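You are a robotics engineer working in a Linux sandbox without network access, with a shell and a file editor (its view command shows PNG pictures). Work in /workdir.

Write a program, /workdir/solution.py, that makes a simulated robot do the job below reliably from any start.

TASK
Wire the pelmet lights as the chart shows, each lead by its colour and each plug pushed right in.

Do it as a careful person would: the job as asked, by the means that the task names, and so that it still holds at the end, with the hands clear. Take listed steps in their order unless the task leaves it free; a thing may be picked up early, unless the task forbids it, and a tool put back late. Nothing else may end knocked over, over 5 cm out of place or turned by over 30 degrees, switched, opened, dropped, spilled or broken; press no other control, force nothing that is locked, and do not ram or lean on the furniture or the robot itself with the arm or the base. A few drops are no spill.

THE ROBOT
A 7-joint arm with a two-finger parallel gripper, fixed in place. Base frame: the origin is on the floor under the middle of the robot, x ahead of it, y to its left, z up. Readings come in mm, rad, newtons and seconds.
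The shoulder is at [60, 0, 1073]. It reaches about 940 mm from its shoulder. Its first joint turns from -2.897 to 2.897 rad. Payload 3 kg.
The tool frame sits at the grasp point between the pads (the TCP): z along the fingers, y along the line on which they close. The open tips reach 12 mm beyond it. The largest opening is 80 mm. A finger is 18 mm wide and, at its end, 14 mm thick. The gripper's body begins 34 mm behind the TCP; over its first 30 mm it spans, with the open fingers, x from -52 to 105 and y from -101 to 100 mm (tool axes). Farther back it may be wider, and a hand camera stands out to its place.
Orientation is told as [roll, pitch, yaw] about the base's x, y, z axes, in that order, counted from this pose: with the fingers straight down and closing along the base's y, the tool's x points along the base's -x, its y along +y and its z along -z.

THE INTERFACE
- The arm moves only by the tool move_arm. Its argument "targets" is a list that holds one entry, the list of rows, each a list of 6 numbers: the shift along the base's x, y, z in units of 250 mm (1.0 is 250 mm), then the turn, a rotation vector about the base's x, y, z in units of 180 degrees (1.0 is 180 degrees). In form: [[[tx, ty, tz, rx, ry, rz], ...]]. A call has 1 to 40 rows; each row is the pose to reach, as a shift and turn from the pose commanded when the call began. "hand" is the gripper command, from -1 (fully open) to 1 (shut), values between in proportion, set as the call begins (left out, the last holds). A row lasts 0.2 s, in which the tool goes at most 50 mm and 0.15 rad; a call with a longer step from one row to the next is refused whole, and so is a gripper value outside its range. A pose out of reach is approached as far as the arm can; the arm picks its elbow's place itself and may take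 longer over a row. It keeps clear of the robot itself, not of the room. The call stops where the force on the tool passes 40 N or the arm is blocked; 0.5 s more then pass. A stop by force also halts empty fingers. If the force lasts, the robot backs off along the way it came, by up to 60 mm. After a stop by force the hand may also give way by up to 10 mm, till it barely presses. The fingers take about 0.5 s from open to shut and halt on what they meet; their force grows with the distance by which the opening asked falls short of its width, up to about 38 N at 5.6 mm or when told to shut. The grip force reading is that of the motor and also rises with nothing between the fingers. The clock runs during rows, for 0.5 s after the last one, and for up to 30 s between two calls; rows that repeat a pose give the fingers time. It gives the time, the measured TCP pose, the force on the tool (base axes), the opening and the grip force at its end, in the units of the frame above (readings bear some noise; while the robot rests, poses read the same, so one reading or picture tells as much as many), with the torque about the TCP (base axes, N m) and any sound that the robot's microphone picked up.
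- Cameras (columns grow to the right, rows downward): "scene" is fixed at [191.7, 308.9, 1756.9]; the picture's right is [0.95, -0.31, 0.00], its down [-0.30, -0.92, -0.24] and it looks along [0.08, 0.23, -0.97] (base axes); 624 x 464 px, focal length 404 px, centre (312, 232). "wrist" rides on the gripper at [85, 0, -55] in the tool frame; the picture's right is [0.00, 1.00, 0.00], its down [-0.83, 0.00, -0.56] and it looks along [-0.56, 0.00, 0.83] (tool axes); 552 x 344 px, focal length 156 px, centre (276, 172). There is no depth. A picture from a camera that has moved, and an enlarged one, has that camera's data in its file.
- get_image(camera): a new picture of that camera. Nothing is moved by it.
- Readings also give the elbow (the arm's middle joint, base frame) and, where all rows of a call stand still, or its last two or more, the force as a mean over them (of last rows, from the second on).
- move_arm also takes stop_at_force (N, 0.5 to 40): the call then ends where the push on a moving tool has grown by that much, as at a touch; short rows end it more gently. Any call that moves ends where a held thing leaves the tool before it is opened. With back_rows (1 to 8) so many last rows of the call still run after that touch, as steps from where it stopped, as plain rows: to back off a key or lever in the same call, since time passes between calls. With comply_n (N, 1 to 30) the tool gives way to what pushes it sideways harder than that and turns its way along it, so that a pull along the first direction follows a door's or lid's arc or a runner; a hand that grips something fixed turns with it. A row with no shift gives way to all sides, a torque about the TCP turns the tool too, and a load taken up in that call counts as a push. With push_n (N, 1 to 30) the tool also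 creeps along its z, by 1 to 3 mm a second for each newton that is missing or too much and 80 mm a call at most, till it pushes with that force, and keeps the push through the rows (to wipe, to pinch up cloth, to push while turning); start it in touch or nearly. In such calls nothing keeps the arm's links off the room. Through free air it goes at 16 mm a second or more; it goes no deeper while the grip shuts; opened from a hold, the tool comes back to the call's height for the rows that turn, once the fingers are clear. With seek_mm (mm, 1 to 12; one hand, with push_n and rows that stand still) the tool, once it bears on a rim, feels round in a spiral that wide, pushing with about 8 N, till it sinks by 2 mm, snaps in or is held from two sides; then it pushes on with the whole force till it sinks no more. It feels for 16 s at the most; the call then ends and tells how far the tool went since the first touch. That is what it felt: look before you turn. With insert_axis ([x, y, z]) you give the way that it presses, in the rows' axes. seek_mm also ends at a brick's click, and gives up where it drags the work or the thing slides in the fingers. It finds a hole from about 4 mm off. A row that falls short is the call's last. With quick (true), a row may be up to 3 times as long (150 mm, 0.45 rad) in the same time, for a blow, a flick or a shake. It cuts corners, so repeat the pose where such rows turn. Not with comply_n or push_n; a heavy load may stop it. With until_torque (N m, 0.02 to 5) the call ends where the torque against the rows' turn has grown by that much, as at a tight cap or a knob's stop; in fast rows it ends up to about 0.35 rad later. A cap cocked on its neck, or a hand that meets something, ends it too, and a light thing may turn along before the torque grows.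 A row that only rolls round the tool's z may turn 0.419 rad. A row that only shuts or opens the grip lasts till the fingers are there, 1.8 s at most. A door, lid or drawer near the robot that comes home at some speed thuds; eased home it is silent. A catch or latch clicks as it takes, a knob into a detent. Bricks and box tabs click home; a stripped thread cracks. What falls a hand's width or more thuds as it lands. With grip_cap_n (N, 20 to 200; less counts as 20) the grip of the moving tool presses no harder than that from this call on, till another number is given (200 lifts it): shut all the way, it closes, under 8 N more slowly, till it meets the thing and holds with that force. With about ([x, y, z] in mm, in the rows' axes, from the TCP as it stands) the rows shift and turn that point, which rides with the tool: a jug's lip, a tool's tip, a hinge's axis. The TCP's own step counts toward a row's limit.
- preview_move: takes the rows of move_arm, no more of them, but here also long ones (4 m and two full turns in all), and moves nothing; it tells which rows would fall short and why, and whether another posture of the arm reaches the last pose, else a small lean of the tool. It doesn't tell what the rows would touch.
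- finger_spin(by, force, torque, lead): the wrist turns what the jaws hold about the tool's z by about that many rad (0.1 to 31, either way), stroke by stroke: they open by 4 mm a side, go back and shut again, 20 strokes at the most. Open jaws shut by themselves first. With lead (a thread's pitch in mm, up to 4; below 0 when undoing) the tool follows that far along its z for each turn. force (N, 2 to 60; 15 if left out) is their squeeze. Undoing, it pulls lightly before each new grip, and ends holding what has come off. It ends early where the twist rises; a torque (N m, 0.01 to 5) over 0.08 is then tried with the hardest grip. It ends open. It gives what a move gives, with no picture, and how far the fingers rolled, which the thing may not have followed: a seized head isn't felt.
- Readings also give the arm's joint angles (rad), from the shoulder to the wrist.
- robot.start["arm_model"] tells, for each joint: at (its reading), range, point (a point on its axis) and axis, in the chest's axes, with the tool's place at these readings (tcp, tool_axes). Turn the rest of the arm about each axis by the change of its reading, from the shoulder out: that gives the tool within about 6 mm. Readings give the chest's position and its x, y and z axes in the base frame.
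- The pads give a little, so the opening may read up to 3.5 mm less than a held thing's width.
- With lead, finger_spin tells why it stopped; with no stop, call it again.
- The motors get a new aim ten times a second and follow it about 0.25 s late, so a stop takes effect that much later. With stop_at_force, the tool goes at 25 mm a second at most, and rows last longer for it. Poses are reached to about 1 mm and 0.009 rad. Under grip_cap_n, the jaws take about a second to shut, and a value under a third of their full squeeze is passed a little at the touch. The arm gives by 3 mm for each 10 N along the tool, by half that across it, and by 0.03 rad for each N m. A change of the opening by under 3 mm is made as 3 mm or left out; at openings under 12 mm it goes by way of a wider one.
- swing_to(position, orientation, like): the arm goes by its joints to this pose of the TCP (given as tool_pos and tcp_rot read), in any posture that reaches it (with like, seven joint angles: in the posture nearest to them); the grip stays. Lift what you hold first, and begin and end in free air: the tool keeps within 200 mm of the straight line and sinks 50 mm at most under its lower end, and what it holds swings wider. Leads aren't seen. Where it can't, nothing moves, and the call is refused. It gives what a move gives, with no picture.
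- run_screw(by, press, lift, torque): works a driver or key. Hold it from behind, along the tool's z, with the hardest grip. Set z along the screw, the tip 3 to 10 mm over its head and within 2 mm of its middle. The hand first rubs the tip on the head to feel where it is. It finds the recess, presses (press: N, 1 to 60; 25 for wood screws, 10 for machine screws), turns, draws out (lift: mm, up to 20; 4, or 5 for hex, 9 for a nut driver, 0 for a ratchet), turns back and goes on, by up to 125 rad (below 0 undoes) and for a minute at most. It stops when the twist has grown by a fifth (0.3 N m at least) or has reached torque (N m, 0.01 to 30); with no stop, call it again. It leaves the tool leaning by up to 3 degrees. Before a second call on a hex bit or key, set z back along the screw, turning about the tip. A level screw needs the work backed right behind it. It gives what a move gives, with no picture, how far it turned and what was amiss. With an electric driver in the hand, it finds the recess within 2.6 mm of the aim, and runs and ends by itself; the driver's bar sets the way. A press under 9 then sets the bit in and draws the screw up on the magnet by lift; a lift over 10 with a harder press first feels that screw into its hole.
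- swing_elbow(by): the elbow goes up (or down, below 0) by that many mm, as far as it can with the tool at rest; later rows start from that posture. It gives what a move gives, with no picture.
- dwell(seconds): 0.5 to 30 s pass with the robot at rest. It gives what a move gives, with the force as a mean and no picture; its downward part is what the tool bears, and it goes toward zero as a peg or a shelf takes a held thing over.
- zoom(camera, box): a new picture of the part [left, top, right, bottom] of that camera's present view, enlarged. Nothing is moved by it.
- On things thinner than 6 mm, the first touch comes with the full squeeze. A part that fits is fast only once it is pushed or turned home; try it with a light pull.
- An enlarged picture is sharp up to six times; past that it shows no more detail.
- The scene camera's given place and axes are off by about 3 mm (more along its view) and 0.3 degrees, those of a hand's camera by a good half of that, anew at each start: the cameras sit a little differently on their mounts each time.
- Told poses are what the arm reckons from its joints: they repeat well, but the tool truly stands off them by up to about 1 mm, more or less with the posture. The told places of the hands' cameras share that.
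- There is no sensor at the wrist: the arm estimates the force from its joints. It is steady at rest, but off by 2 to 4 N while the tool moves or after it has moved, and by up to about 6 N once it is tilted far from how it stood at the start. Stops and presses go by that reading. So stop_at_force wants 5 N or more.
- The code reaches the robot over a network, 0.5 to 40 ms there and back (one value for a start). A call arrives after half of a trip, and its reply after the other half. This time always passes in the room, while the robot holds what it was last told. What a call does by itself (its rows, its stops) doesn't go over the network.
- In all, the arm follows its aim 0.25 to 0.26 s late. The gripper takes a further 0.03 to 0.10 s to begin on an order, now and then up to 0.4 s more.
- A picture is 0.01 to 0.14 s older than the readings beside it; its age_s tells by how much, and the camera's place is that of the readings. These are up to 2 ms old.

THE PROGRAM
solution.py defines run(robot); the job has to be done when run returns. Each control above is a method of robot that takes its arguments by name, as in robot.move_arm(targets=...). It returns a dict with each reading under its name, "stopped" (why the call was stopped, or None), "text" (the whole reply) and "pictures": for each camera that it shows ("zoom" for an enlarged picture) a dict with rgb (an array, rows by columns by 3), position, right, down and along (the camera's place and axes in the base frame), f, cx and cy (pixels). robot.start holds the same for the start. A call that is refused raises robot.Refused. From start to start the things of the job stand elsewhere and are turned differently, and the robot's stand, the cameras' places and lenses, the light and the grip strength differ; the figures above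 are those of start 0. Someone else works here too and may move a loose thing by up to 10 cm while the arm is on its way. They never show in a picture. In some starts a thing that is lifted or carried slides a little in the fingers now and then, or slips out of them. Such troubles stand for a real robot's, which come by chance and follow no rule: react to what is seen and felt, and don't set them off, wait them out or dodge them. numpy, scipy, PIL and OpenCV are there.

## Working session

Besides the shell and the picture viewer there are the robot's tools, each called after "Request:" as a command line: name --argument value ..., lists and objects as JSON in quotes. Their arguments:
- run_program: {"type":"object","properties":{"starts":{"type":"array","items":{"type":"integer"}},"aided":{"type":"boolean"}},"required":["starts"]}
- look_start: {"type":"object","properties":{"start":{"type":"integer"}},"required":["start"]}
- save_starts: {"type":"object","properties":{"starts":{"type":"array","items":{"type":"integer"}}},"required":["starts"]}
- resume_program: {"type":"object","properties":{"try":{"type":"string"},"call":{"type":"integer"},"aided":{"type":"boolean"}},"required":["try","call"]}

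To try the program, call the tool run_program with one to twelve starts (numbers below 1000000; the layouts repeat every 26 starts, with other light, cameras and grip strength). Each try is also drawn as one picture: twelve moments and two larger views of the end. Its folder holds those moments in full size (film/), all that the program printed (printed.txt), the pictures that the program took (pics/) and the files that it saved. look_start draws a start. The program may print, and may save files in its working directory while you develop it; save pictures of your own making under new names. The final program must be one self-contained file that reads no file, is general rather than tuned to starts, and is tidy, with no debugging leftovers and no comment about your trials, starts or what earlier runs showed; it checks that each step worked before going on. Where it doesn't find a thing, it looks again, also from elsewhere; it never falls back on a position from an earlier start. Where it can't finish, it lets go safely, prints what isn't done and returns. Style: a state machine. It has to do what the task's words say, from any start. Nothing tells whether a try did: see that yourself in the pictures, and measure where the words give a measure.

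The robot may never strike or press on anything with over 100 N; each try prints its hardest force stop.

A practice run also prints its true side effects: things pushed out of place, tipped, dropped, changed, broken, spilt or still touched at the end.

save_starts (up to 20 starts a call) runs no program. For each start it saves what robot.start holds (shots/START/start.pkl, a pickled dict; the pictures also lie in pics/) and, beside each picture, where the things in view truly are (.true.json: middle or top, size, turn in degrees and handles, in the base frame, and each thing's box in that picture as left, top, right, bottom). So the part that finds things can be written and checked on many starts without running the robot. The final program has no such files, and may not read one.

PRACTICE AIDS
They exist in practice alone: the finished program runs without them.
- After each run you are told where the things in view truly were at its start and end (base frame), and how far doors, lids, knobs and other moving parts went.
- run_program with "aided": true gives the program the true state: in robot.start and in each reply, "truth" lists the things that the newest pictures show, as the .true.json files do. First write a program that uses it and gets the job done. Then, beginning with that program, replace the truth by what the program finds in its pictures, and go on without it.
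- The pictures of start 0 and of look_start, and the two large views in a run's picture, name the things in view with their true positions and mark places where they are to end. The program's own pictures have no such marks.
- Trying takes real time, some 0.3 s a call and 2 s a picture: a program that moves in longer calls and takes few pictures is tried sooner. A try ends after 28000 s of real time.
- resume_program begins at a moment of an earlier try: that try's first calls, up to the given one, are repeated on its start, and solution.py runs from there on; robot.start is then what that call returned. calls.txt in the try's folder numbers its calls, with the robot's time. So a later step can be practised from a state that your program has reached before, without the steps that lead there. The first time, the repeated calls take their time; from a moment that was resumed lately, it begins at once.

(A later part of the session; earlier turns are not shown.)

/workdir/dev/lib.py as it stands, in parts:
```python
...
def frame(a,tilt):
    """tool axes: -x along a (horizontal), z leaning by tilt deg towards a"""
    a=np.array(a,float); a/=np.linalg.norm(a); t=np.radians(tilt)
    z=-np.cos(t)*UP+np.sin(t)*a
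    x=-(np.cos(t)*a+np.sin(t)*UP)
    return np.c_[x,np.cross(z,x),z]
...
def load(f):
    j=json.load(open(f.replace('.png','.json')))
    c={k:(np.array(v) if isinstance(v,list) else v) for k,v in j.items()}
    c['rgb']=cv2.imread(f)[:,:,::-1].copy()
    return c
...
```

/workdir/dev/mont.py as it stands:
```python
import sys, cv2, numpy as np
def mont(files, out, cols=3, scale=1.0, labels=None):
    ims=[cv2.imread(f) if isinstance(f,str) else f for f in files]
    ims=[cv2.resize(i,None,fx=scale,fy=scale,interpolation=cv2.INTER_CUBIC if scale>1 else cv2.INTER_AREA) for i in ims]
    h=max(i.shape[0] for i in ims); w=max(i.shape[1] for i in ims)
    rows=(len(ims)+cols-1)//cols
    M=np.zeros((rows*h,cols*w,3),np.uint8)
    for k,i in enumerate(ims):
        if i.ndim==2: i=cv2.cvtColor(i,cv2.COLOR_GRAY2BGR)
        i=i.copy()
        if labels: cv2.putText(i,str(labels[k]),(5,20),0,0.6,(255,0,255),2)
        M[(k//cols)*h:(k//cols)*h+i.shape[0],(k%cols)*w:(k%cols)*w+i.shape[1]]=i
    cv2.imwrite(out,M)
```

```bash
cd /workdir && cat > dev/stat.py <<'E'
import sys; sys.path.insert(0,'dev')
import json, numpy as np
B=json.load(open('dev/boards.json'))
B['8']=[325,584,0]
TR={}
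for i in range(26):
    x,y,yaw=B[str(i)][:3]; yaw=round(yaw/45)*45
    R=np.array([[np.cos(np.radians(yaw)),np.sin(np.radians(yaw))],[-np.sin(np.radians(yaw)),np.cos(np.radians(yaw))]])
    o=R@[x,y]; o=np.array([25+round((o[0]-25)/50)*50,34+round((o[1]-34)/50)*50]); O=R.T@o
    TR[i]=[O[0],O[1],yaw]
    t=json.load(open(f'shots/{i}/pics/000_scene.true.json'))['things']
    s=f'{i:2d} sh{np.round(R@([60,0]-O)).astype(int)} err{np.round(np.hypot(*(O-[x,y])))} '
    for col in ('black','red','blue','yellow'):
        L=[a for a in t if a['name']==col+' lead'][0]; C=np.array(L['corners'])
        s+=' | '+col[:3]
        for a in t:
            if a['name']==col+' plug':
                c=np.array(a['centre']); k=np.linalg.norm(C-c,axis=1).argmin(); d=R@(c-C[k])[:2]; p=R@(c[:2]-O)
                s+=f' ({p[0]:.0f},{p[1]:.0f},{np.degrees(np.arctan2(d[1],d[0]))%360:.0f}°{"" if c[2]==747 else " z"+str(c[2])})'
        if C[:,2].min()<738: s+=f' low{C[:,2].min()}'
    print(s)
json.dump(TR,open('dev/trueboards.json','w'))
E
mv dev/stat.py dev/plugstat.py; python3 dev/plugstat.py
```

```text
 0 sh[-265 -634] err10.0  | bla (77,-113,167°) (87,-68,167°) | red (-138,-221,330°) (-122,-177,323°) | blu (-22,-271,185°) (-25,-225,185°) | yel (-1,-96,18°) (-15,-52,18°)
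 1 sh[-133 -642] err5.0  | bla (50,-134,191°) (42,-88,191°) | red (-28,-210,21°) (-44,-167,21°) | blu (51,-231,189°) (43,-185,191°) | yel (-29,-125,6°) (-32,-80,2°)
 2 sh[-265 -634] err4.0  | bla (78,-98,167°) (89,-54,170°) | red (-35,-249,34°) (-63,-212,37°) low683.0 | blu (70,-252,210°) (45,-213,210°) | yel (-77,-156,5°) (-82,-110,8°)
 3 sh[ 325 -624] err4.0  | bla (40,-99,152°) (63,-59,152°) | red (-77,-248,16°) (-90,-204,16°) | blu (143,-151,185°) (139,-105,185°) | yel (-58,-152,355°) (-55,-106,355°)
 4 sh[-265 -634] err4.0  | bla (118,-111,208°) (96,-70,207°) | red (-81,-209,333°) (-61,-168,332°) | blu (95,-209,170°) (104,-164,169°) | yel (-85,-108,321°) (-56,-72,323°)
 5 sh[-265 -584] err7.0  | bla (44,-102,199°) (29,-58,199°) | red (-57,-223,0°) (-57,-177,0°) | blu (94,-246,172°) (101,-200,170°) | yel (-141,-97,22°) (-158,-55,21°)
 6 sh[-315 -584] err4.0  | bla (136,-83,167°) (137,-32,172°) | red (-49,-252,349°) (-39,-207,349°) | blu (73,-193,202°) (47,-154,210°) | yel (-77,-98,8°) (-82,-53,5°)
 7 sh[-265 -634] err5.0  | bla (110,-62,193°) (98,-18,196°) | red (-154,-195,342°) (-138,-152,342°) | blu (41,-108,175°) (46,-62,175°) | yel (-154,-60,18°) (-159,-15,13°)
 8 sh[-265 -584] err0.0  | bla (66,-81,196°) (53,-37,197°) | red (-93,-224,18°) (-113,-192,22°) | blu (37,-273,162°) (52,-230,162°) low731.0 | yel (-79,-103,30°) (-110,-77,41°)
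 9 sh[-265 -634] err4.0  | bla (121,-29,167°) (131,16,167°) | red (-168,-197,0°) (-167,-150,357°) | blu (-9,-237,193°) (-20,-192,193°) | yel (-75,-56,30°) (-102,-19,30°)
10 sh[-265 -634] err4.0  | bla (40,-129,158°) (57,-86,156°) | red (-46,-246,31°) (-69,-207,30°) low711.0 | blu (119,-250,175°) (127,-206,175°) | yel (-69,-146,8°) (-76,-100,10°)
11 sh[-267 -592] err4.0  | bla (88,-74,160°) (102,-31,160°) | red (-110,-210,35°) (-137,-172,34°) low735.0 | blu (153,-229,178°) (156,-182,174°) | yel (-21,-92,32°) (-44,-53,29°)
12 sh[-215 -684] err3.0  | bla (129,-24,177°) (130,22,177°) | red (-116,-218,341°) (-100,-175,342°) | blu (48,-243,188°) (42,-197,188°) | yel (81,-160,3°) (78,-114,5°)
13 sh[-265 -634] err4.0  | bla (113,-58,161°) (127,-15,163°) | red (-56,-262,342°) (-41,-219,342°) | blu (109,-211,150°) (133,-171,148°) | yel (-60,-105,8°) (-65,-60,5°)
14 sh[  17 -692] err5.0  | bla (128,-81,194°) (116,-36,195°) | red (-66,-238,6°) (-70,-192,4°) | blu (22,-216,209°) (0,-175,209°) | yel (-137,-57,354°) (-133,-11,354°)
15 sh[-133 -642] err3.0  | bla (63,-144,167°) (72,-100,169°) | red (-36,-212,8°) (-51,-167,9°) | blu (31,-257,180°) (31,-210,178°) | yel (-138,-99,27°) (-143,-55,29°)
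16 sh[-265 -584] err7.0  | bla (79,-144,156°) (85,-102,158°) | red (-36,-242,0°) (-35,-196,0°) | blu (49,-260,185°) (57,-215,183°) | yel (-67,-63,24°) (-86,-21,24°)
17 sh[-265 -634] err6.0  | bla (44,-84,169°) (51,-39,170°) | red (-174,-206,328°) (-150,-167,328°) | blu (80,-225,170°) (88,-180,172°) | yel (-15,-181,0°) (-14,-136,357°)
18 sh[-265 -634] err3.0  | bla (125,-104,204°) (105,-63,207°) | red (-63,-249,8°) (-89,-207,5°) | blu (60,-254,193°) (49,-209,193°) | yel (-109,-76,37°) (-138,-41,39°)
19 sh[-315 -584] err10.0  | bla (61,-49,143°) (95,-24,148°) | red (-94,-230,11°) (-103,-185,11°) | blu (38,-144,177°) (52,-107,177°) | yel (-64,-74,344°) (-51,-30,344°)
20 sh[-215 -684] err6.0  | bla (112,-27,153°) (132,14,156°) | red (-96,-214,339°) (-81,-171,338°) | blu (33,-147,188°) (28,-104,175°) | yel (-107,-76,347°) (-96,-32,344°)
21 sh[-215 -684] err4.0  | bla (108,-62,153°) (134,-24,143°) | red (-176,-211,343°) (-163,-167,344°) | blu (20,-209,180°) (14,-163,172°) | yel (10,-101,344°) (24,-58,342°)
22 sh[-133 -642] err0.0  | bla (58,-121,176°) (60,-75,178°) | red (-55,-275,339°) (-40,-231,339°) | blu (43,-234,172°) (48,-188,172°) | yel (-8,-70,32°) (-32,-31,32°)
23 sh[-233 -592] err7.0  | bla (91,-20,143°) (117,18,145°) | red (-70,-228,358°) (-69,-182,0°) | blu (23,-233,186°) (16,-187,186°) | yel (-123,-73,354°) (-118,-27,354°)
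24 sh[-133 -642] err6.0  | bla (149,-55,174°) (152,-9,178°) | red (-107,-213,339°) (-92,-169,340°) | blu (72,-236,176°) (75,-189,174°) | yel (-145,-58,349°) (-135,-13,349°)
25 sh[-265 -534] err7.0  | bla (40,-134,172°) (47,-88,169°) | red (-101,-239,332°) (-78,-199,332°) | blu (115,-246,177°) (117,-200,177°) | yel (-96,-110,324°) (-70,-72,323°)
```

```bash
cd /workdir && cat > src/p0_head.py <<'E'
"""Wire the pelmet lights as the chart shows.

A state machine finds the board, measures its sockets and reads the chart. It then surveys the table
again and again, and each time either plugs in one plug or lays a lead where its plug can be taken.

Lengths are in mm, angles in rad. Once the board is found, everything is in the board's frame: the
origin lies on the table under the middle of the sockets' faces, x runs along the board (to the right
as one faces it), y into it, z up.
"""
from dataclasses import dataclass, field, replace

import cv2
import numpy as np
from scipy.optimize import least_squares, minimize
from scipy.spatial.transform import Rotation

rad = np.radians
X, Y, Z = np.eye(3)
COLOURS = ("black", "red", "blue", "yellow")

# The board as it is built. Its place and each socket are measured before use.
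BENCH_HEIGHT = 740.0
MODULES = ((-343, -277), (-250, -130), (-99, 99), (152, 218), (277, 343))
SOCKET_NAMES = ("SINK", "OUT", "IN", "1", "2", "3", "HOB", "SHELF")
SOCKETS = np.array([[x, 0.0, 50.0] for x in (-310, -160, -69, -23, 23, 69, 185, 310)])
LAMPS = (-310, 185, 310)
CHART_FOOT, CHART_TOP = np.array([0.0, 78, 140]), np.array([0.0, 271, 405])

# A plug, along its axis from the middle of its body: shoulder, pin tip, end of the strain relief.
SHOULDER, PIN_TIP, RELIEF_END = 14.0, 24.0, -24.0
PLUG_HALF_WIDTH = 7.0

# The grip for plugging in: the hand leans back from the pin, so that it passes over the modules' top
# edge while its camera, which trails behind, still clears the table.
LEAN = rad(25)
GRIP_BEHIND_MIDDLE = 4.0
FACING = np.pi / 2


class Trouble(Exception):
    """A step did not work; the state machine recovers and goes on."""


# ---------------------------------------------------------------------------------------- geometry

def wrap(angle):
    return (angle + np.pi) % (2 * np.pi) - np.pi


def unit(v):
    return v / np.linalg.norm(v, axis=-1, keepdims=True)


def towards(angle):
    """Level unit vector(s) of a heading."""
    return np.stack([np.cos(angle), np.sin(angle), np.zeros_like(angle)], -1)


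def grid(*axes):
    """All combinations of the given values, one to a row."""
    return np.stack(np.meshgrid(*axes, indexing="ij"), -1).reshape(-1, len(axes)).astype(float)


class Frame:
    """An upright frame, told in the robot's base frame."""

    def __init__(self, origin=(0, 0, 0), yaw=0.0):
        self.origin, self.yaw = np.array(origin, float), float(yaw)
        self.axes = Rotation.from_euler("z", yaw).as_matrix()

    def to_base(self, points):
        return self.origin + points @ self.axes.T

    def from_base(self, points):
        return (np.asarray(points, float) - self.origin) @ self.axes

    def moved(self, shift, turn):
        return Frame(self.to_base(np.asarray(shift, float)), self.yaw + turn)


FINGERS_DOWN = np.diag([-1.0, 1.0, -1.0])


@dataclass(frozen=True, eq=False)
class Pose:
    """The hand's pose. It faces along `heading` with the camera behind it, leans back by `lean`
    and is rolled about the heading by `roll`."""
    at: np.ndarray
    heading: float
    lean: float = 0.0
    roll: float = 0.0

    @property
    def axes(self):
        return Rotation.from_euler("ZXY", [self.heading, self.roll, -self.lean]).as_matrix() @ FINGERS_DOWN

    @staticmethod
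    def from_axes(at, axes):
        heading, roll, pitch = Rotation.from_matrix(axes @ FINGERS_DOWN).as_euler("ZXY")
        return Pose(at, heading, -pitch, roll)

    def shifted(self, by):
        return replace(self, at=self.at + by)

    def at_height(self, z):
        return replace(self, at=np.r_[self.at[:2], z])

    def line_to(self, other, step, turn):
        """Poses from here (left out) to `other`, at most `step` and `turn` apart."""
        a, b = (np.r_[p.at, p.heading, p.lean, p.roll] for p in (self, other))
        n = int(np.ceil(max(np.linalg.norm((b - a)[:3]) / step, np.linalg.norm((b - a)[3:]) / turn, 1)))
        return [Pose(v[:3], *v[3:]) for v in np.linspace(a, b, n + 1)[1:]]

E
cat > src/p1_room.py <<'E'

# ------------------------------------------------------------------------- what the arm could hit

def block_edges(bottom, top, spacing=6.0):
    """Points along the edges of a block, given by four corners of each of two opposite faces."""
    bottom, top = np.array(bottom, float), np.array(top, float)
    pairs = [*zip(bottom, top), *zip(bottom, np.roll(bottom, 1, 0)), *zip(top, np.roll(top, 1, 0))]
    return np.vstack([np.linspace(a, b, 2 + int(np.linalg.norm(b - a) / spacing)) for a, b in pairs])


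def slab(x0, x1, y0, y1, z):
    return [(x0, y0, z), (x1, y0, z), (x1, y1, z), (x0, y1, z)]


def hand_body():
    """The gripper's body, the box on its front and the camera behind it (tool frame)."""
    camera = [(96, -48), (111, -69), (89, -84), (74, -62)]
    return np.vstack([
        block_edges(slab(-14, 14, -101, 100, -35), slab(-21, 21, -103, 102, -45)),
        block_edges(slab(-21, 21, -103, 102, -45), slab(-26, 26, -103, 102, -95), 10),
        block_edges(slab(-21, 21, 30, 102, -95), slab(-21, 21, 30, 102, -126), 12),
        block_edges(slab(-52, -28, -17, 17, -44), slab(-52, -28, -17, 17, -86)),
        block_edges([(x, -14, z) for x, z in camera], [(x, 14, z) for x, z in camera])])


HAND_BODY = hand_body()
FINGER = np.vstack([block_edges(slab(-9.5, 9.5, 0, 14, 12.5), slab(-9.5, 9.5, 0, 15, -8)),
                    block_edges(slab(-9.5, 9.5, 0, 15, -8), slab(-11, 11, 5, 27, -35))])


def fingertip_height(lean):
    """The TCP's height when the fingertips touch the table."""
    return 12.5 * np.cos(lean) + 9.5 * abs(np.sin(lean))


class Room:
    """The board, the chart, the neighbouring workplace and the plugs that are in, as boxes."""

    def __init__(self):
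        self.boxes = [(x0, 0, 30, x1, 40, 102) for x0, x1 in MODULES]
        self.boxes += [(x - 32, 21, 102, x + 32, 40, 165) for x in LAMPS]
        self.boxes += [(-397, 36, 0, 397, 300, 167), (-390, 15, 0, -345, 40, 28), (345, 15, 0, 390, 40, 28)]
        steps = np.linspace(CHART_FOOT, CHART_TOP, 7)
        self.boxes += [(-220, a[1] - 10, 0, 220, 300, b[2] + 10) for a, b in zip(steps, steps[1:])]
        self.boxes += [(455, -330, 0, 1000, 300, 200)]
        self.plugs_in = {}

    def distance(self, points):
        """How far each point is from the nearest box (below 0 inside one)."""
        boxes = np.array(self.boxes + [(x - 8, -42, z - 9, x + 8, 0, z + 9) for x, _, z in self.plugs_in.values()])
        out = np.maximum(boxes[:, :3] - points[:, None], points[:, None] - boxes[:, 3:])
        return (np.linalg.norm(np.maximum(out, 0), axis=2) + np.minimum(out.max(2), 0)).min(1)

    def hand_clearance(self, pose, opening):
        finger = FINGER + opening / 2 * Y
        points = pose.at + np.vstack([HAND_BODY, finger, finger * [1, -1, 1]]) @ pose.axes.T
        return min(self.distance(points).min(), points[:len(HAND_BODY), 2].min())


class Kinematics:
    """The arm's joints, from the model that the robot gives (base frame)."""

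    def __init__(self, start):
        model, chest = start["arm_model"], np.array(start["chest position"])
        self.rest, self.limits = np.array(model["at"]), np.array(model["range"])
        self.points, self.joint_axes = chest + model["point"], unit(np.array(model["axis"]))
        self.tcp, self.tool_axes = chest + model["tcp"], np.array(model["tool_axes"]).T
        self.shoulder = self.points[0]

    def forward(self, joints):
        """The TCP, the tool's axes, and a point and the axis of each joint."""
        turns = Rotation.from_rotvec(self.joint_axes * (joints - self.rest)[:, None]).as_matrix()
        turn, shift, points, axes = np.eye(3), np.zeros(3), [], []
        for point, axis, step in zip(self.points, self.joint_axes, turns):
            points.append(turn @ point + shift)
            axes.append(turn @ axis)
            shift, turn = shift + turn @ (point - step @ point), turn @ step
        return turn @ self.tcp + shift, turn @ self.tool_axes, np.array(points), np.array(axes)

    def bearing(self, at):
        return np.arctan2(*(at - self.shoulder)[1::-1])

    def wrist_turn(self, at, heading):
        """The heading as seen from the shoulder, counted within the range of the last joint."""
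        middle = -self.limits[6].mean()
        return middle + wrap(heading - self.bearing(at) - middle)

    def solve(self, at, axes):
        """Joint angles for a pose, elbow up and clear of the joints' ends; None if there are none."""
        heading = Pose.from_axes(at, axes).heading
        joints = np.array([self.bearing(at), 0.4, 0, 2.0, 0, 0.8, -self.wrist_turn(at, heading)])
        low, high = self.limits[:, 0] + 0.12, self.limits[:, 1] - 0.12
        low[3] = 0.75
        for n in range(30):
            tcp, tool, points, joint_axes = self.forward(joints)
            error = np.r_[(at - tcp) / 300, Rotation.from_matrix(axes @ tool.T).as_rotvec()]
            if n > 7 and np.linalg.norm(error) < 0.003:
                return joints
            jacobian = np.vstack([np.cross(joint_axes, tcp - points).T / 300, joint_axes.T])
            inverse = jacobian.T @ np.linalg.inv(jacobian @ jacobian.T + 1e-3 * np.eye(6))
            elbow_up = -joints * [0, 0, 0.6, 0, 0.05, 0, 0] * (n < 7)
            step = inverse @ error + elbow_up - inverse @ (jacobian @ elbow_up)
            joints = np.clip(joints + step / max(1, np.abs(step).max() / 0.5), low, high)
        return None

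    def link_balls(self, joints):
        """Middles and radii of balls that cover the wrist and the forearm."""
        tcp, tool, points, axes = self.forward(joints)
        wrist, elbow = points[5], points[3]
        middles = [tcp - d * tool[:, 2] for d in (135, 190, 250)]
        middles += [wrist + d * axes[5] for d in (-70, 0, 70)]
        middles += [wrist + t * (elbow - wrist) for t in (0.25, 0.5, 0.75)]
        return np.array(middles), np.array([50, 52, 55, 62, 62, 62, 95, 80, 70])

E
cat > src/p2_arm.py <<'E'

# ------------------------------------------------------------------------------------------ the arm

class Arm:
    """Moves the hand to poses in the working frame, by ways that keep clear of the room."""

    def __init__(self, robot):
        self.robot, self.kinematics, self.room = robot, Kinematics(robot.start), Room()
        self.frame = Frame()
        self.reading = robot.start
        self.opening = robot.start["opening"]
        self.aim = self._measured_in_base()

    def _measured_in_base(self):
        axes = Rotation.from_euler("xyz", self.reading["tcp_rot"]).as_matrix() @ FINGERS_DOWN
        return np.array(self.reading["tool_pos"]), axes

    def _to_pose(self, at, axes):
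        return self.unwound(Pose.from_axes(self.frame.from_base(at), self.frame.axes.T @ axes))

    def _to_base(self, pose):
        return self.frame.to_base(pose.at), self.frame.axes @ pose.axes

    @property
    def pose(self):
        """The pose last commanded."""
        return self._to_pose(*self.aim)

    @property
    def measured(self):
        return self._to_pose(*self._measured_in_base())

    def unwound(self, pose):
        """The same pose, its heading counted so that a straight way to it stays in the wrist's range."""
        at = self.frame.to_base(pose.at)
        turn = self.kinematics.wrist_turn(at, pose.heading + self.frame.yaw)
        middle = self.kinematics.bearing(self.frame.origin)
        return replace(pose, heading=middle + wrap(self.kinematics.bearing(at) - middle) + turn - self.frame.yaw)

    def posture(self, pose):
        """Joint angles that reach the pose with the links clear of the room, or None."""
        joints = self.kinematics.solve(*self._to_base(pose))
        if joints is None:
            return None
        middles, radii = self.kinematics.link_balls(joints)
        return joints if (self.room.distance(self.frame.from_base(middles)) - radii).min() > 8 else None

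    def fits(self, pose, opening, margin=4.0):
        return self.room.hand_clearance(pose, opening) > margin and self.posture(pose) is not None

    def way_is_clear(self, poses, opening, margin=3.0):
        poses = [self.unwound(p) for p in poses]
        legs = list(zip(poses, poses[1:]))
        return (all(self.room.hand_clearance(p, opening) > margin for a, b in legs for p in a.line_to(b, 12, 0.1))
                and all(self.posture(p) is not None for a, b in legs for p in a.line_to(b, 70, 0.45)))

    def way_to(self, goal, opening, start=None, height=110.0):
        """Waypoints to the goal: up, away from the board as far as the turn needs, across, and down."""
        start = start or self.pose
        for back, up in ((0, 0), (60, 0), (110, 0), (150, 0), (150, 70), (190, 0), (190, 150), (240, 150)):
            ends = [replace(p, at=np.r_[p.at[0], min(p.at[1], -back), max(p.at[2], height + up)])
                    for p in (start, goal)]
            way = [start.at_height(ends[0].at[2]), *ends, goal.at_height(ends[1].at[2]), goal]
            if self.way_is_clear([start, *way], opening):
                return way
        return None

    def _call(self, rows, opening=None, **options):
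        if opening is not None:
            self.opening, options["hand"] = opening, 1 - opening / 40
        self.reading = self.robot.move_arm(targets=[[[float(v) for v in row] for row in rows]], **options)
        return self.reading["stopped"]

    def move(self, *poses, step=40.0, turn=0.13, **options):
        """Go through the poses in straight lines. Gives the reason if the robot stopped early."""
        corners = [self.pose] + [self.unwound(p) for p in poses]
        path = [self._to_base(p) for a, b in zip(corners, corners[1:]) for p in a.line_to(b, step, turn)]
        path.append(path[-1])
        for first in range(0, len(path), 40):
            part, (at, axes) = path[first:first + 40], self.aim
            rows = [np.r_[(p - at) / 250, Rotation.from_matrix(a @ axes.T).as_rotvec() / np.pi] for p, a in part]
            stopped = self._call(rows, **options)
            options.pop("opening", None)
            self.aim = part[-1]
            short = np.linalg.norm(self.aim[0] - self.reading["tool_pos"]) > 12
            if stopped or short:
                self.aim = self._measured_in_base()
                return stopped or "the arm fell short"
        return None

    def go(self, *poses, **options):
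        stopped = self.move(*poses, **options)
        if stopped:
            raise Trouble(stopped)

    def travel(self, goal, height=110.0, **options):
        way = self.way_to(goal, max(self.reading["opening"], options.get("opening", 0)), height=height)
        if way is None:
            raise Trouble("there is no clear way for the hand")
        self.go(*way, **options)

    def feel(self, goal, force, step=2.0):
        """Go slowly towards the goal. True if something was touched on the way."""
        return self.move(goal, step=step, stop_at_force=force) is not None

    def set_opening(self, opening):
        """Gives the opening that the fingers came to."""
        self._call(np.zeros((3, 6)), opening)
        return self.reading["opening"]

    def look(self, camera="wrist"):
        return View(self.robot.get_image(camera=camera)["pictures"][camera], self.frame)

E
cat > src/p3_view.py <<'E'

# ----------------------------------------------------------------------------------------- pictures

class View:
    """A picture with its camera, told in a frame."""

    def __init__(self, picture, frame):
        self.rgb = np.ascontiguousarray(picture["rgb"])
        self.at = frame.from_base(picture["position"])
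        self.axes = np.array([picture["right"], picture["down"], picture["along"]]) @ frame.axes
        self.focal, self.centre = picture["f"], np.array([picture["cx"], picture["cy"]]) - 0.5

    def project(self, points):
        local = (points - self.at) @ self.axes.T
        return self.centre + self.focal * local[..., :2] / np.maximum(local[..., 2:], 1e-3)

    def rays(self, pixels):
        flat = (np.asarray(pixels, float) - self.centre) / self.focal
        return unit(flat @ self.axes[:2] + self.axes[2])

    def on_plane(self, pixels, axis, level):
        """Where the pixels' rays meet the plane on which coordinate `axis` is `level`."""
        rays = self.rays(pixels)
        return self.at + rays * ((level - self.at[axis]) / rays[..., axis])[..., None]

    def sample(self, image, points):
        """The image's values at the points (rows by columns by 3); 0 outside the picture."""
        pixels = np.clip(self.project(points), -9, 9999).astype(np.float32)
        return cv2.remap(image, pixels[..., 0], pixels[..., 1], cv2.INTER_LINEAR)

E
cat > dev/t_ik.py <<'E'
import pickle,time,json
exec(''.join(open(f'src/{n}.py').read() for n in ('p0_head','p1_room','p2_arm','p3_view')))
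TB=json.load(open('dev/trueboards.json'))
class R: pass
for i in (0,1,3,6,11,12,14,23,25):
    r=R(); r.start=pickle.load(open(f'shots/{i}/start.pkl','rb'))
    A=Arm(r); b=TB[str(i)]; A.frame=Frame([b[0],b[1],740],rad(b[2]))
    print(i,np.round(A.pose.at),round(A.pose.heading,2),'clear',round(A.room.hand_clearance(A.pose,80)))
    t=time.time()
    for k in (0,1,4,6,7):
        p=Pose(SOCKETS[k]+[0,-18,10],FACING,LEAN)
        q=A.posture(p); print('   ',k,None if q is None else np.round(q,2),round(A.room.hand_clearance(p,14),1))
    print('   ',[A.posture(Pose(np.array([x,-122,305.]),FACING,rad(-15))) is not None for x in (-200,-150,0,150,200)],
      [A.posture(Pose(np.array([x,-200,130.]),FACING,LEAN)) is not None for x in (-200,-130,0,130,200)],time.time()-t)
    print('   ',''.join('.x'[A.posture(Pose(np.array([0,-200,17.]),rad(h),LEAN)) is None] for h in range(0,360,10)))
E
python3 dev/t_ik.py
```

```text
0 [  78. -359.  306.] 0.0 clear 336
    0 [ 1.72  0.6  -0.08  2.21 -0.04 -0.1   0.14] 4.1
    1 [ 1.24  0.62  0.17  2.18  0.11 -0.08 -0.32] 4.1
    4 [ 0.92  0.72  0.24  1.93  0.37  0.12 -0.86] 4.1
    6 [ 0.81  0.91  0.14  1.51  0.42  0.41 -1.05] 4.1
    7 [ 0.74  1.25  0.07  0.86  0.36  0.76 -1.04] 4.1
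    [True, True, True, True, True] [True, True, True, True, True] 0.03937697410583496
    .............................xx.....
1 [-241. -129.  351.] -5.5 clear 203
    0 [ 1.28  0.67 -0.23  2.08 -0.22 -0.    0.55] 4.1
    1 [ 0.87  0.61 -0.05  2.18 -0.03 -0.09  0.08] 4.1
    4 [ 0.34  0.65  0.22  2.1   0.18 -0.02 -0.48] 4.1
    6 [ 0.12  0.76  0.22  1.84  0.38  0.18 -0.9 ] 4.1
    7 [ 0.05  0.92  0.14  1.51  0.41  0.41 -1.03] 4.1
    [True, True, True, True, True] [True, True, True, True, True] 0.03728437423706055
    ......xxxx....................xx....
3 [ 298. -307.  352.] -4.71 clear 174
    0 None 4.1
    1 [ 0.79  0.95 -0.12  1.43 -0.43  0.47  1.09] 4.1
    4 [ 0.69  0.72 -0.25  1.94 -0.39  0.13  0.91] 4.1
    6 [ 0.45  0.62 -0.23  2.18 -0.15 -0.07  0.44] 4.1
    7 [ 0.05  0.58 -0.03  2.25 -0.01 -0.13  0.04] 4.1
    [True, True, True, True, True] [True, True, True, True, True] 0.03972911834716797
    xxx................................x
6 [  33. -260.  316.] 0.0 clear 268
    0 [ 1.55  0.52  0.01  2.38  0.   -0.2  -0.01] 4.1
    1 [ 0.99  0.57  0.3   2.3   0.12 -0.13 -0.48] 4.1
    4 [ 0.77  0.69  0.29  1.99  0.47  0.13 -1.07] 4.1
    6 [ 0.72  0.9   0.14  1.53  0.47  0.45 -1.18] 4.1
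    7 [ 0.66  1.29  0.07  0.78  0.37  0.83 -1.13] 4.1
    [True, True, True, True, True] [False, True, True, True, True] 0.04052901268005371
    ............................xx......
11 [-223. -149.  351.] -3.92 clear 221
    0 [-0.62  0.54 -0.09  2.35 -0.01 -0.18  0.12] 4.1
    1 [-1.2   0.56  0.22  2.32  0.06 -0.15 -0.32] 4.1
    4 [-1.55  0.66  0.32  2.07  0.41  0.06 -0.95] 4.1
    6 [-1.61  0.83  0.17  1.67  0.47  0.36 -1.15] 4.1
    7 [-1.67  1.1   0.09  1.13  0.41  0.66 -1.15] 4.1
    [True, True, True, True, True] [False, True, True, True, True] 0.040642738342285156
    .....xx......................xx.....
12 [ 203. -459.  297.] -0.0 clear 267
    0 [ 1.81  0.7  -0.11  2.   -0.11  0.02  0.28] 4.1
    1 [ 1.43  0.69  0.07  2.02  0.06  0.   -0.16] 4.1
    4 [ 1.07  0.77  0.18  1.83  0.28  0.14 -0.66] 4.1
    6 [ 0.92  0.95  0.13  1.46  0.36  0.4  -0.91] 4.1
    7 [ 0.83  1.27  0.07  0.84  0.33  0.73 -0.94] 4.1
    [True, True, True, True, True] [True, True, True, True, True] 0.05162954330444336
    .............................xxxx...
14 [ -15. -274.  382.] -5.5 clear 334
    0 [ 1.37  0.87 -0.15  1.63 -0.33  0.28  0.81] 4.1
    1 [ 1.18  0.75 -0.16  1.89 -0.21  0.09  0.5 ] 4.1
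    4 [ 0.77  0.7   0.01  2.    0.01  0.01 -0.02] 4.1
    6 [ 0.41  0.74  0.15  1.9   0.2   0.08 -0.48] 4.1
    7 [ 0.24  0.83  0.16  1.7   0.31  0.23 -0.75] 4.1
    [True, True, True, True, True] [True, True, True, True, True] 0.03760886192321777
    ................................xx..
23 [   7. -302.  388.] -5.5 clear 360
    0 [ 1.09  0.55 -0.16  2.34 -0.03 -0.17  0.22] 4.1
    1 [ 0.5   0.55  0.15  2.34  0.03 -0.17 -0.2 ] 4.1
    4 [ 0.05  0.64  0.34  2.14  0.35  0.   -0.85] 4.1
    6 [-0.03  0.78  0.2   1.77  0.48  0.29 -1.13] 4.1
    7 [-0.08  1.    0.1   1.32  0.44  0.56 -1.16] 4.1
    [True, True, True, True, True] [False, True, True, True, True] 0.043088674545288086
    .....xxx.....................xx.....
25 [ -84. -162.  313.] 0.0 clear 195
    0 [ 1.78  0.47 -0.1   2.54  0.04 -0.29  0.09] 4.1
    1 [ 1.09  0.49  0.24  2.51 -0.05 -0.26 -0.24] 4.1
    4 [ 0.62  0.6   0.46  2.25  0.44 -0.03 -1.05] 4.1
    6 [ 0.65  0.73  0.22  1.85  0.56  0.29 -1.3 ] 4.1
    7 [ 0.61  0.96  0.11  1.4   0.48  0.56 -1.28] 4.1
    [True, True, True, True, True] [False, False, True, True, True] 0.04377579689025879
    ...xxxxx....................xx......
```

```bash
cd /workdir && python3 - <<'E'
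import re
s=open('src/p3_view.py').read()
s+='''    def box_around(self, points):
        """The part of the picture that holds the points, in the picture's shape, for enlarging."""
        size = np.array(self.rgb.shape[1::-1], float)
        pixels = np.clip(self.project(points) + 0.5, 0, size)
        low, high = pixels.min(0), pixels.max(0)
        half = size / 2 * np.clip(((high - low) / size).max(), 1 / 6, 1)
        middle = np.clip((low + high) / 2, half, size - half)
        return [float(v) for v in np.r_[middle - half, middle + half]]


def hue_saturation_value(rgb, blur=0.6):
    """Hue in degrees, saturation from 0 to 1, value from 0 to 255."""
    return cv2.split(cv2.cvtColor(cv2.GaussianBlur(rgb.astype(np.float32), (0, 0), blur), cv2.COLOR_RGB2HSV))


def plane(corner, across, down, width, height, step):
    """A sheet of points (rows by columns by 3), to see a flat thing square on."""
    a, d = np.meshgrid(np.arange(0, width, step), np.arange(0, height, step))
    return corner + a[..., None] * across + d[..., None] * down

'''
open('src/p3_view.py','w').write(s)
E
cat > src/p4_board.py <<'E'

# ------------------------------------------------------------------------- the board and its chart

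def board_pattern():
    """Places on and around the board: what shows there, and how much that speaks for the board."""
    on = np.concatenate([np.linspace(a + 10, b - 10, 2 + (b - a) // 35) for a, b in MODULES])
    gaps = [-365, -263, -114, 112, 138, 232, 262, 365]
    bare = np.r_[-385, -360, -260:141:40, 247, 360, 385]
    return (("white", 1.0, np.r_[grid(on, [10, 28], [101]), grid(on, [0], [40])]),
            ("white", -1.0, np.r_[grid(gaps, [30], [101]), grid(on, [-14], [20])]),
            ("wood", 1.0, np.r_[grid(bare, [38], [120, 150]), grid(bare, [46], [165])]),
            ("wood", -0.5, np.r_[grid([-412, 412], [38], [120, 150]), grid(bare[3:-4], [70], [178])]),
            ("green", 0.5, grid(bare, [-60], [0])))


def find_board(view):
    """The board's frame, roughly, from a picture from above (base frame), and a score up to 2.5."""
    hue, saturation, value = hue_saturation_value(view.rgb)
    masks = {"white": (saturation < 0.18) & (value > 105),
             "wood": (hue > 20) & (hue < 49) & (saturation > 0.43) & (value > 40),
             "green": (hue > 90) & (hue < 180) & (saturation > 0.16)}
    if not masks["wood"].any():
        return Frame(), 0.0
    soft = {name: cv2.GaussianBlur(mask.astype(np.float32), (0, 0), 1.5) for name, mask in masks.items()}
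    pattern = board_pattern()

    def score(origins, yaw):
        origins = np.c_[origins, np.full(len(origins), BENCH_HEIGHT)][:, None]
        return sum(weight * view.sample(soft[name], origins + Frame(yaw=yaw).to_base(points)).mean(1)
                   for name, weight, points in pattern)

    wood = view.on_plane(np.argwhere(masks["wood"])[:, ::-1], 2, BENCH_HEIGHT + 135)
    wood = 12 * np.unique(np.round(wood[:, :2] / 12), axis=0)
    guesses = []
    for yaw in rad(np.arange(-180, 180, 3)):
        origins = wood - 38 * towards(yaw + FACING)[:2]
        scores = score(origins, yaw)
        guesses.append((scores.max(), *origins[scores.argmax()], 300 * yaw))
    simplex = max(guesses)[1:] + np.r_[np.zeros((1, 3)), 6 * np.eye(3)]
    best = minimize(lambda v: -score(v[None, :2], v[2] / 300)[0], simplex[0], method="Nelder-Mead",
                    options={"initial_simplex": simplex, "xatol": 0.2})
    return Frame([*best.x[:2], BENCH_HEIGHT], best.x[2] / 300), -best.fun


def grey(view):
    return view.rgb.astype(np.float32).mean(2)


def hole_contrast(view, points):
    """How much each point of the faces looks like a dark hole with white all round it."""
    image = grey(view)
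    ring = np.min([view.sample(image, points + 7.5 * (np.cos(a) * X + np.sin(a) * Z))
                   for a in rad(np.arange(0, 360, 45))], 0)
    return np.maximum(ring - view.sample(image, points), 0) / (ring + 30)


def find_hole(view, guess, reach=4.0):
    """The middle of the hole near the guess, in the plane of the faces; None if it doesn't show."""
    near = plane(guess - reach * (X + Z), X, Z, 2 * reach, 2 * reach, 0.5)
    contrast = hole_contrast(view, near)
    if contrast.max() < 0.25:
        return None
    middle = near[contrast > 0.8 * contrast.max()].mean(0)
    for _ in range(2):
        patch = plane(middle - 6.5 * (X + Z), X, Z, 13.1, 13.1, 0.25)
        shade = view.sample(grey(view), patch)
        dark = np.clip((0.8 * np.percentile(shade, 75) - shade) / np.percentile(shade, 75), 0, 0.4)
        dark *= np.linalg.norm(patch - middle, axis=2) < 6.5
        if not 12 < dark.sum() / 0.4 / 16 < 70:
            return None
        middle = (patch * dark[..., None]).sum((0, 1)) / dark.sum()
    return middle


def locate_sockets(views):
    """The shift and turn that bring the frame onto the sockets seen in the views, or None."""
    def sockets(v):
        return v[..., None, :3] + SOCKETS + v[..., None, 3:] * SOCKETS[:, :1] * Y

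    guesses = grid(np.arange(-20, 21, 2.5), np.arange(-20, 21, 2.5), np.arange(-15, 16, 2.5), rad([-1, -0.5, 0, 0.5, 1]))
    guess = guesses[sum(hole_contrast(view, sockets(guesses)).sum(1) for view in views).argmax()]
    sights = [(view, k, find_hole(view, point)) for view in views for k, point in enumerate(sockets(guess))]
    sights = [(view.at, k, unit(hole - view.at)) for view, k, hole in sights if hole is not None]
    if len({k for _, k, _ in sights}) < len(SOCKETS) or len(sights) < len(SOCKETS) + 4:
        return None
    fit = least_squares(lambda v: np.concatenate([np.cross(sockets(v)[k] - eye, ray) for eye, k, ray in sights]),
                        guess, loss="soft_l1")
    return (fit.x[:3], fit.x[3]) if np.abs(fit.fun).max() < 3 else None


CHART_UP = unit(CHART_TOP - CHART_FOOT)
CHART_SHEET = plane(CHART_TOP - 215 * X, X, -CHART_UP, 430, 330, 1.0)


def read_chart(view):
    """The colour that the chart gives each socket, from left to right, or None.

    The chart draws the sockets in one row, spaced as on the board, each as a dot in its lead's colour.
    """
    sheet = view.sample(view.rgb, CHART_SHEET)
    hue, saturation, value = hue_saturation_value(sheet)
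    paper = cv2.dilate(value, np.ones((21, 21)))
    tinted = (saturation > 0.4) & (value > 0.3 * paper)
    inks = {"black": (value < 0.5 * paper) & ~tinted, "red": tinted & ((hue < 20) | (hue > 335)),
            "blue": tinted & (hue > 195) & (hue < 250), "yellow": tinted & (hue > 30) & (hue < 65)}
    dots = []
    for colour, ink in inks.items():
        depth = cv2.GaussianBlur(cv2.distanceTransform(ink.astype(np.uint8), cv2.DIST_L2, 5), (0, 0), 1)
        count, labels, _, middles = cv2.connectedComponentsWithStats((depth > 3.6).astype(np.uint8))
        dots += [(*middles[n], colour) for n in range(1, count) if depth[labels == n].max() < 9]
    for _, level, _ in dots:
        row = sorted(dot for dot in dots if abs(dot[1] - level) < 7)
        colours = [dot[2] for dot in row]
        if sorted(colours) == sorted(2 * COLOURS):
            places = [dot[0] for dot in row]
            if np.abs(np.polyval(np.polyfit(SOCKETS[:, 0], places, 1), SOCKETS[:, 0]) - places).max() < 6:
                return colours
    return None

E
cat > dev/t_chart.py <<'E'
import pickle,time,json,sys
sys.path.insert(0,'dev')
from mont import mont
exec(''.join(open(f'src/{n}.py').read() for n in ('p0_head','p1_room','p2_arm','p3_view','p4_board')))
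ims=[]
for i in range(26):
    st=pickle.load(open(f'shots/{i}/start.pkl','rb'))
    F,s=find_board(View(st['pictures']['scene'],Frame()))
    v=View(st['pictures']['scene'],F)
    print(i,np.round(F.origin),round(np.degrees(F.yaw),1),round(s,2),read_chart(v))
    ims.append(v.sample(v.rgb,CHART_SHEET)[:,:,::-1])
mont(ims[:8],'dev/m0.png',4)
E
python3 dev/t_chart.py
```

```text
0 [317. 641. 740.] 0.1 2.29 ['blue', 'black', 'black', 'red', 'blue', 'yellow', 'red', 'yellow']
1 [610. 364. 740.] -44.7 2.36 ['blue', 'black', 'black', 'red', 'blue', 'yellow', 'red', 'yellow']
2 [326. 630. 740.] -0.2 2.4 ['blue', 'black', 'black', 'red', 'blue', 'yellow', 'red', 'yellow']
3 [683. 321. 740.] -89.9 2.32 None
4 [324. 631. 740.] -0.2 2.29 ['blue', 'black', 'black', 'red', 'blue', 'yellow', 'red', 'yellow']
5 [332. 583. 740.] -0.1 2.37 ['blue', 'black', 'black', 'red', 'blue', 'yellow', 'red', 'yellow']
6 [378. 587. 740.] -0.0 2.33 ['blue', 'black', 'black', 'red', 'blue', 'yellow', 'red', 'yellow']
7 [327. 639. 740.] 0.2 2.19 ['blue', 'black', 'black', 'red', 'blue', 'yellow', 'red', 'yellow']
8 [573. 587. 740.] 0.3 1.48 None
9 [325. 638. 740.] -0.0 2.25 ['blue', 'black', 'black', 'red', 'blue', 'yellow', 'red', 'yellow']
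10 [328. 636. 740.] 0.1 2.34 ['blue', 'black', 'black', 'red', 'blue', 'yellow', 'red', 'yellow']
11 [ 294. -608.  740.] -134.7 2.23 ['blue', 'black', 'black', 'red', 'blue', 'yellow', 'red', 'yellow']
12 [272. 684. 740.] -0.0 2.37 ['blue', 'black', 'black', 'red', 'blue', 'yellow', 'red', 'yellow']
13 [326. 630. 740.] 0.1 2.31 ['blue', 'black', 'black', 'red', 'blue', 'yellow', 'red', 'yellow']
14 [532. 503. 740.] -45.3 2.25 ['blue', 'black', 'black', 'red', 'blue', 'yellow', 'red', 'yellow']
15 [609. 357. 740.] -44.9 2.18 ['blue', 'black', 'black', 'red', 'blue', 'yellow', 'red', 'yellow']
16 [320. 582. 740.] -0.2 2.34 ['blue', 'black', 'black', 'red', 'blue', 'yellow', 'red', 'yellow']
17 [328. 639. 740.] -0.2 2.36 ['blue', 'black', 'black', 'red', 'blue', 'yellow', 'red', 'yellow']
18 [321. 634. 740.] -0.1 2.37 ['blue', 'black', 'black', 'red', 'blue', 'yellow', 'red', 'yellow']
19 [386. 580. 740.] -0.5 2.24 ['blue', 'black', 'black', 'red', 'blue', 'yellow', 'red', 'yellow']
20 [270. 685. 740.] -0.1 2.25 ['blue', 'black', 'black', 'red', 'blue', 'yellow', 'red', 'yellow']
21 [279. 683. 740.] -0.3 2.17 ['blue', 'black', 'black', 'red', 'blue', 'yellow', 'red', 'yellow']
22 [608. 360. 740.] -44.8 2.07 ['blue', 'black', 'black', 'red', 'blue', 'yellow', 'red', 'yellow']
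23 [649. 258. 740.] -45.1 2.19 ['blue', 'black', 'black', 'red', 'blue', 'yellow', 'red', 'yellow']
24 [613. 358. 740.] -44.8 2.29 ['blue', 'black', 'black', 'red', 'blue', 'yellow', 'red', 'yellow']
25 [331. 539. 740.] 0.2 1.88 None
```

View /workdir/dev/m0.png

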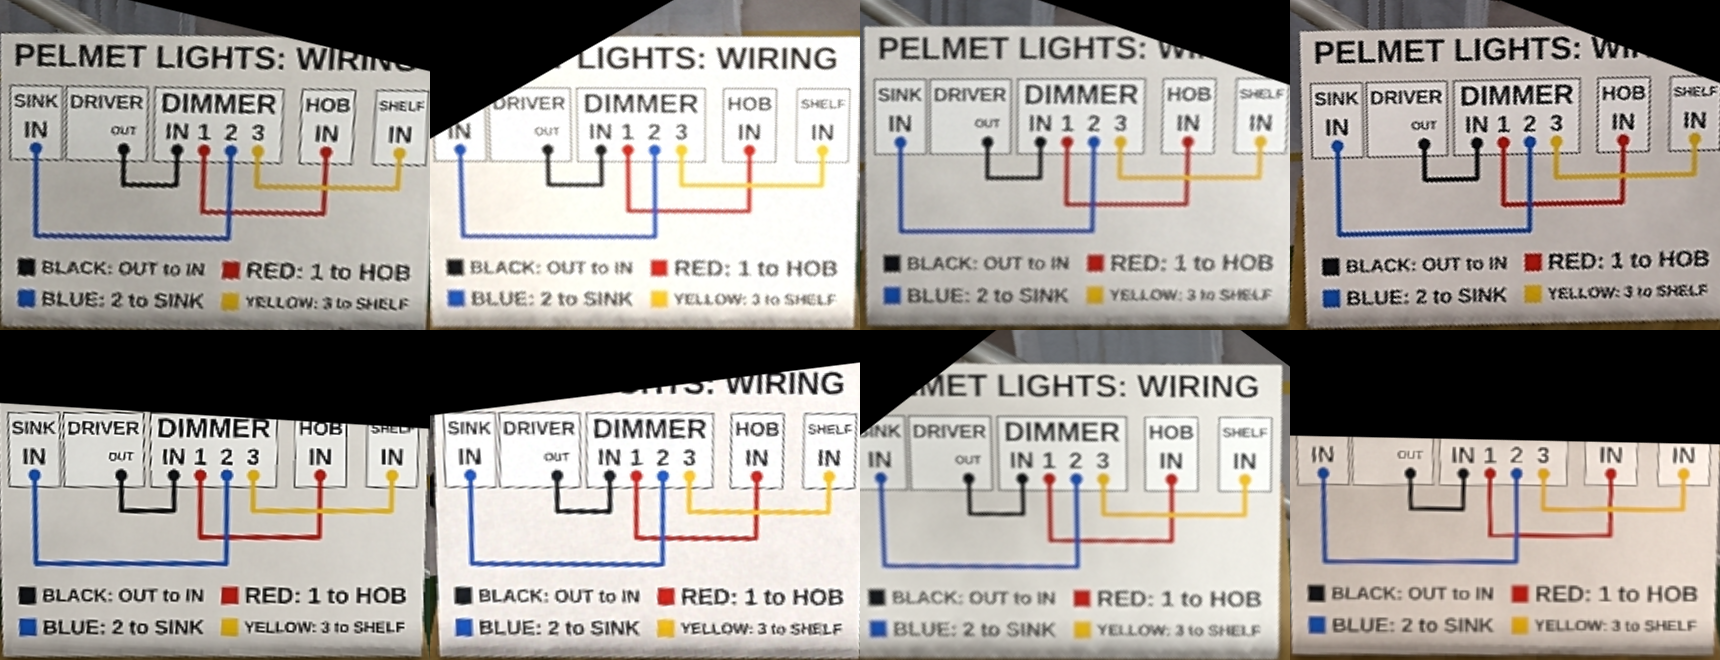

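```bash
cd /workdir && cat > dev/t_chart2.py <<'E'
import pickle,time,json,sys
exec(''.join(open(f'src/{n}.py').read() for n in ('p0_head','p1_room','p2_arm','p3_view','p4_board')))
# image points in the rectified sheets of starts 0,1,2,3,4,5,6,7 (tile coordinates)
obs={'blue dot 2':[(231,151),(224,150),(224,143),(240,143),(227,145),(231,145),(231,149),(227,143)],
 'legend blue':[(27,299),(27,299),(31,295),(44,297),(29,298),(32,298),(34,300),(29,295)],
 'legend red':[(231,271),(229,268),(234,263),(247,264),(231,266),(235,266),(236,269),(231,263)]}
V=[]
for i in range(8):
    st=pickle.load(open(f'shots/{i}/start.pkl','rb'))
    F,s=find_board(View(st['pictures']['scene'],Frame())); V.append(View(st['pictures']['scene'],F))
for k,o in obs.items():
    A=np.zeros((3,3));b=np.zeros(3)
    for v,(x,y) in zip(V,o):
        d=unit(CHART_SHEET[y,x]-v.at); M=np.eye(3)-np.outer(d,d); A+=M;b+=M@v.at
    print(k,np.linalg.solve(A,b))
E
python3 dev/t_chart2.py
```

```text
blue dot 2 [ 13.41554413 171.86431736 303.0159858 ]
legend blue [-181.19997817   88.72002432  176.35282633]
legend red [ 18.19482784 103.06683671 207.45735175]
```

```bash
cd /workdir && python3 - <<'E'
s=open('src/p0_head.py').read()
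s=s.replace("np.array([0.0, 78, 140]), np.array([0.0, 271, 405])","np.array([0.0, 72, 140]), np.array([0.0, 228, 405])")
open('src/p0_head.py','w').write(s)
s=open('src/p1_room.py').read()
s=s.replace("a[1] - 10, 0, 220","a[1] - 12, 0, 220").replace("self.limits[:, 0] + 0.12, self.limits[:, 1] - 0.12","self.limits[:, 0] + 0.08, self.limits[:, 1] - 0.08")
open('src/p1_room.py','w').write(s)
s=open('src/p4_board.py').read()
s=s.replace("plane(CHART_TOP - 215 * X, X, -CHART_UP, 430, 330, 1.0)","plane(CHART_TOP - 250 * X, X, -CHART_UP, 500, 310, 1.0)").replace("abs(dot[1] - level) < 7","abs(dot[1] - level) < 10")
open('src/p4_board.py','w').write(s)
s=open('src/p2_arm.py').read()
s=s.replace('''    def look(self, camera="wrist"):
        return View(self.robot.get_image(camera=camera)["pictures"][camera], self.frame)
''','''    def look(self, at=None, camera="wrist"):
        """A new picture, enlarged to the points `at` if they are given."""
        if at is None:
            return View(self.robot.get_image(camera=camera)["pictures"][camera], self.frame)
        box = self.camera(camera).box_around(at)
        return View(self.robot.zoom(camera=camera, box=box)["pictures"]["zoom"], self.frame)

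    def camera(self, name="wrist"):
        """The camera's first picture, with the camera placed where it is now."""
        picture = dict(self.robot.start["pictures"][name])
        if name == "wrist":
            (first_at, first_axes), (at, axes) = tool_in_base(self.robot.start), tool_in_base(self.reading)
            turn = axes @ first_axes.T
            picture.update({key: turn @ picture[key] for key in ("right", "down", "along")},
                           position=at + turn @ (picture["position"] - first_at))
        return View(picture, self.frame)
''')
s=s.replace('''    def _measured_in_base(self):
        axes = Rotation.from_euler("xyz", self.reading["tcp_rot"]).as_matrix() @ FINGERS_DOWN
        return np.array(self.reading["tool_pos"]), axes

''','').replace("self._measured_in_base()","tool_in_base(self.reading)")
s=s.replace('''class Arm:''','''def tool_in_base(reading):
    axes = Rotation.from_euler("xyz", reading["tcp_rot"]).as_matrix() @ FINGERS_DOWN
    return np.array(reading["tool_pos"]), axes


class Arm:''')
open('src/p2_arm.py','w').write(s)
E
python3 dev/t_chart.py | grep None
cat > build.sh <<'E'
#!/bin/bash
# usage: build.sh [experiment file]
cd /workdir; cat src/p[0-9]*.py > solution.py
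[ -n "$1" ] && cat "$1" >> solution.py
python3 -m py_compile solution.py && wc -l solution.py
E
chmod +x build.sh
cat > dev/x1.py <<'E'
def run(robot):
    import time,json
    t0=time.time()
    arm=Arm(robot)
    F,s=find_board(View(robot.start['pictures']['scene'],Frame()))
    if s<1.8:
        p=arm.pose; b=arm.kinematics.bearing(p.at)+0.8
        arm.go(p.at_height(1250),Pose(arm.kinematics.shoulder*[1,1,0]+380*towards(b)+1250*Z,p.heading+0.8))
        F,s=find_board(arm.look(camera='scene'))
    print('board',F.origin,F.yaw,s)
    arm.frame=F
    print(read_chart(arm.look(CHART_SHEET[::100,::124].reshape(-1,3),'scene')))
    views=[]
    for x in (-120,120):
        arm.travel(Pose(np.array([x,-170,140.]),FACING,rad(20)),height=140); views.append(arm.look())
    r=locate_sockets(views); print(r)
    arm.frame=F.moved(*r); print('FRAME',json.dumps([*arm.frame.origin,arm.frame.yaw]))
    arm.travel(Pose(np.array([0,-150,420.]),FACING,rad(25)))
    print(read_chart(arm.look(CHART_SHEET[::100,::124].reshape(-1,3))))
    for x in (180,-180):
        arm.travel(Pose(np.array([x,-122,290.]),FACING,rad(-15)))
        arm.look(grid([x-290,x+290],[-335,30],[0]))
    arm.look(grid([-450,0],[-335,30],[0]),'scene')
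    print(arm.reading['time'],time.time()-t0)
E
./build.sh dev/x1.py
```

```text
2 [326. 630. 740.] -0.2 2.4 None
3 [683. 321. 740.] -89.9 2.32 None
4 [324. 631. 740.] -0.2 2.29 None
5 [332. 583. 740.] -0.1 2.37 None
7 [327. 639. 740.] 0.2 2.19 None
8 [573. 587. 740.] 0.3 1.48 None
9 [325. 638. 740.] -0.0 2.25 None
10 [328. 636. 740.] 0.1 2.34 None
12 [272. 684. 740.] -0.0 2.37 None
15 [609. 357. 740.] -44.9 2.18 None
18 [321. 634. 740.] -0.1 2.37 None
20 [270. 685. 740.] -0.1 2.25 None
25 [331. 539. 740.] 0.2 1.88 None
548 solution.py
```

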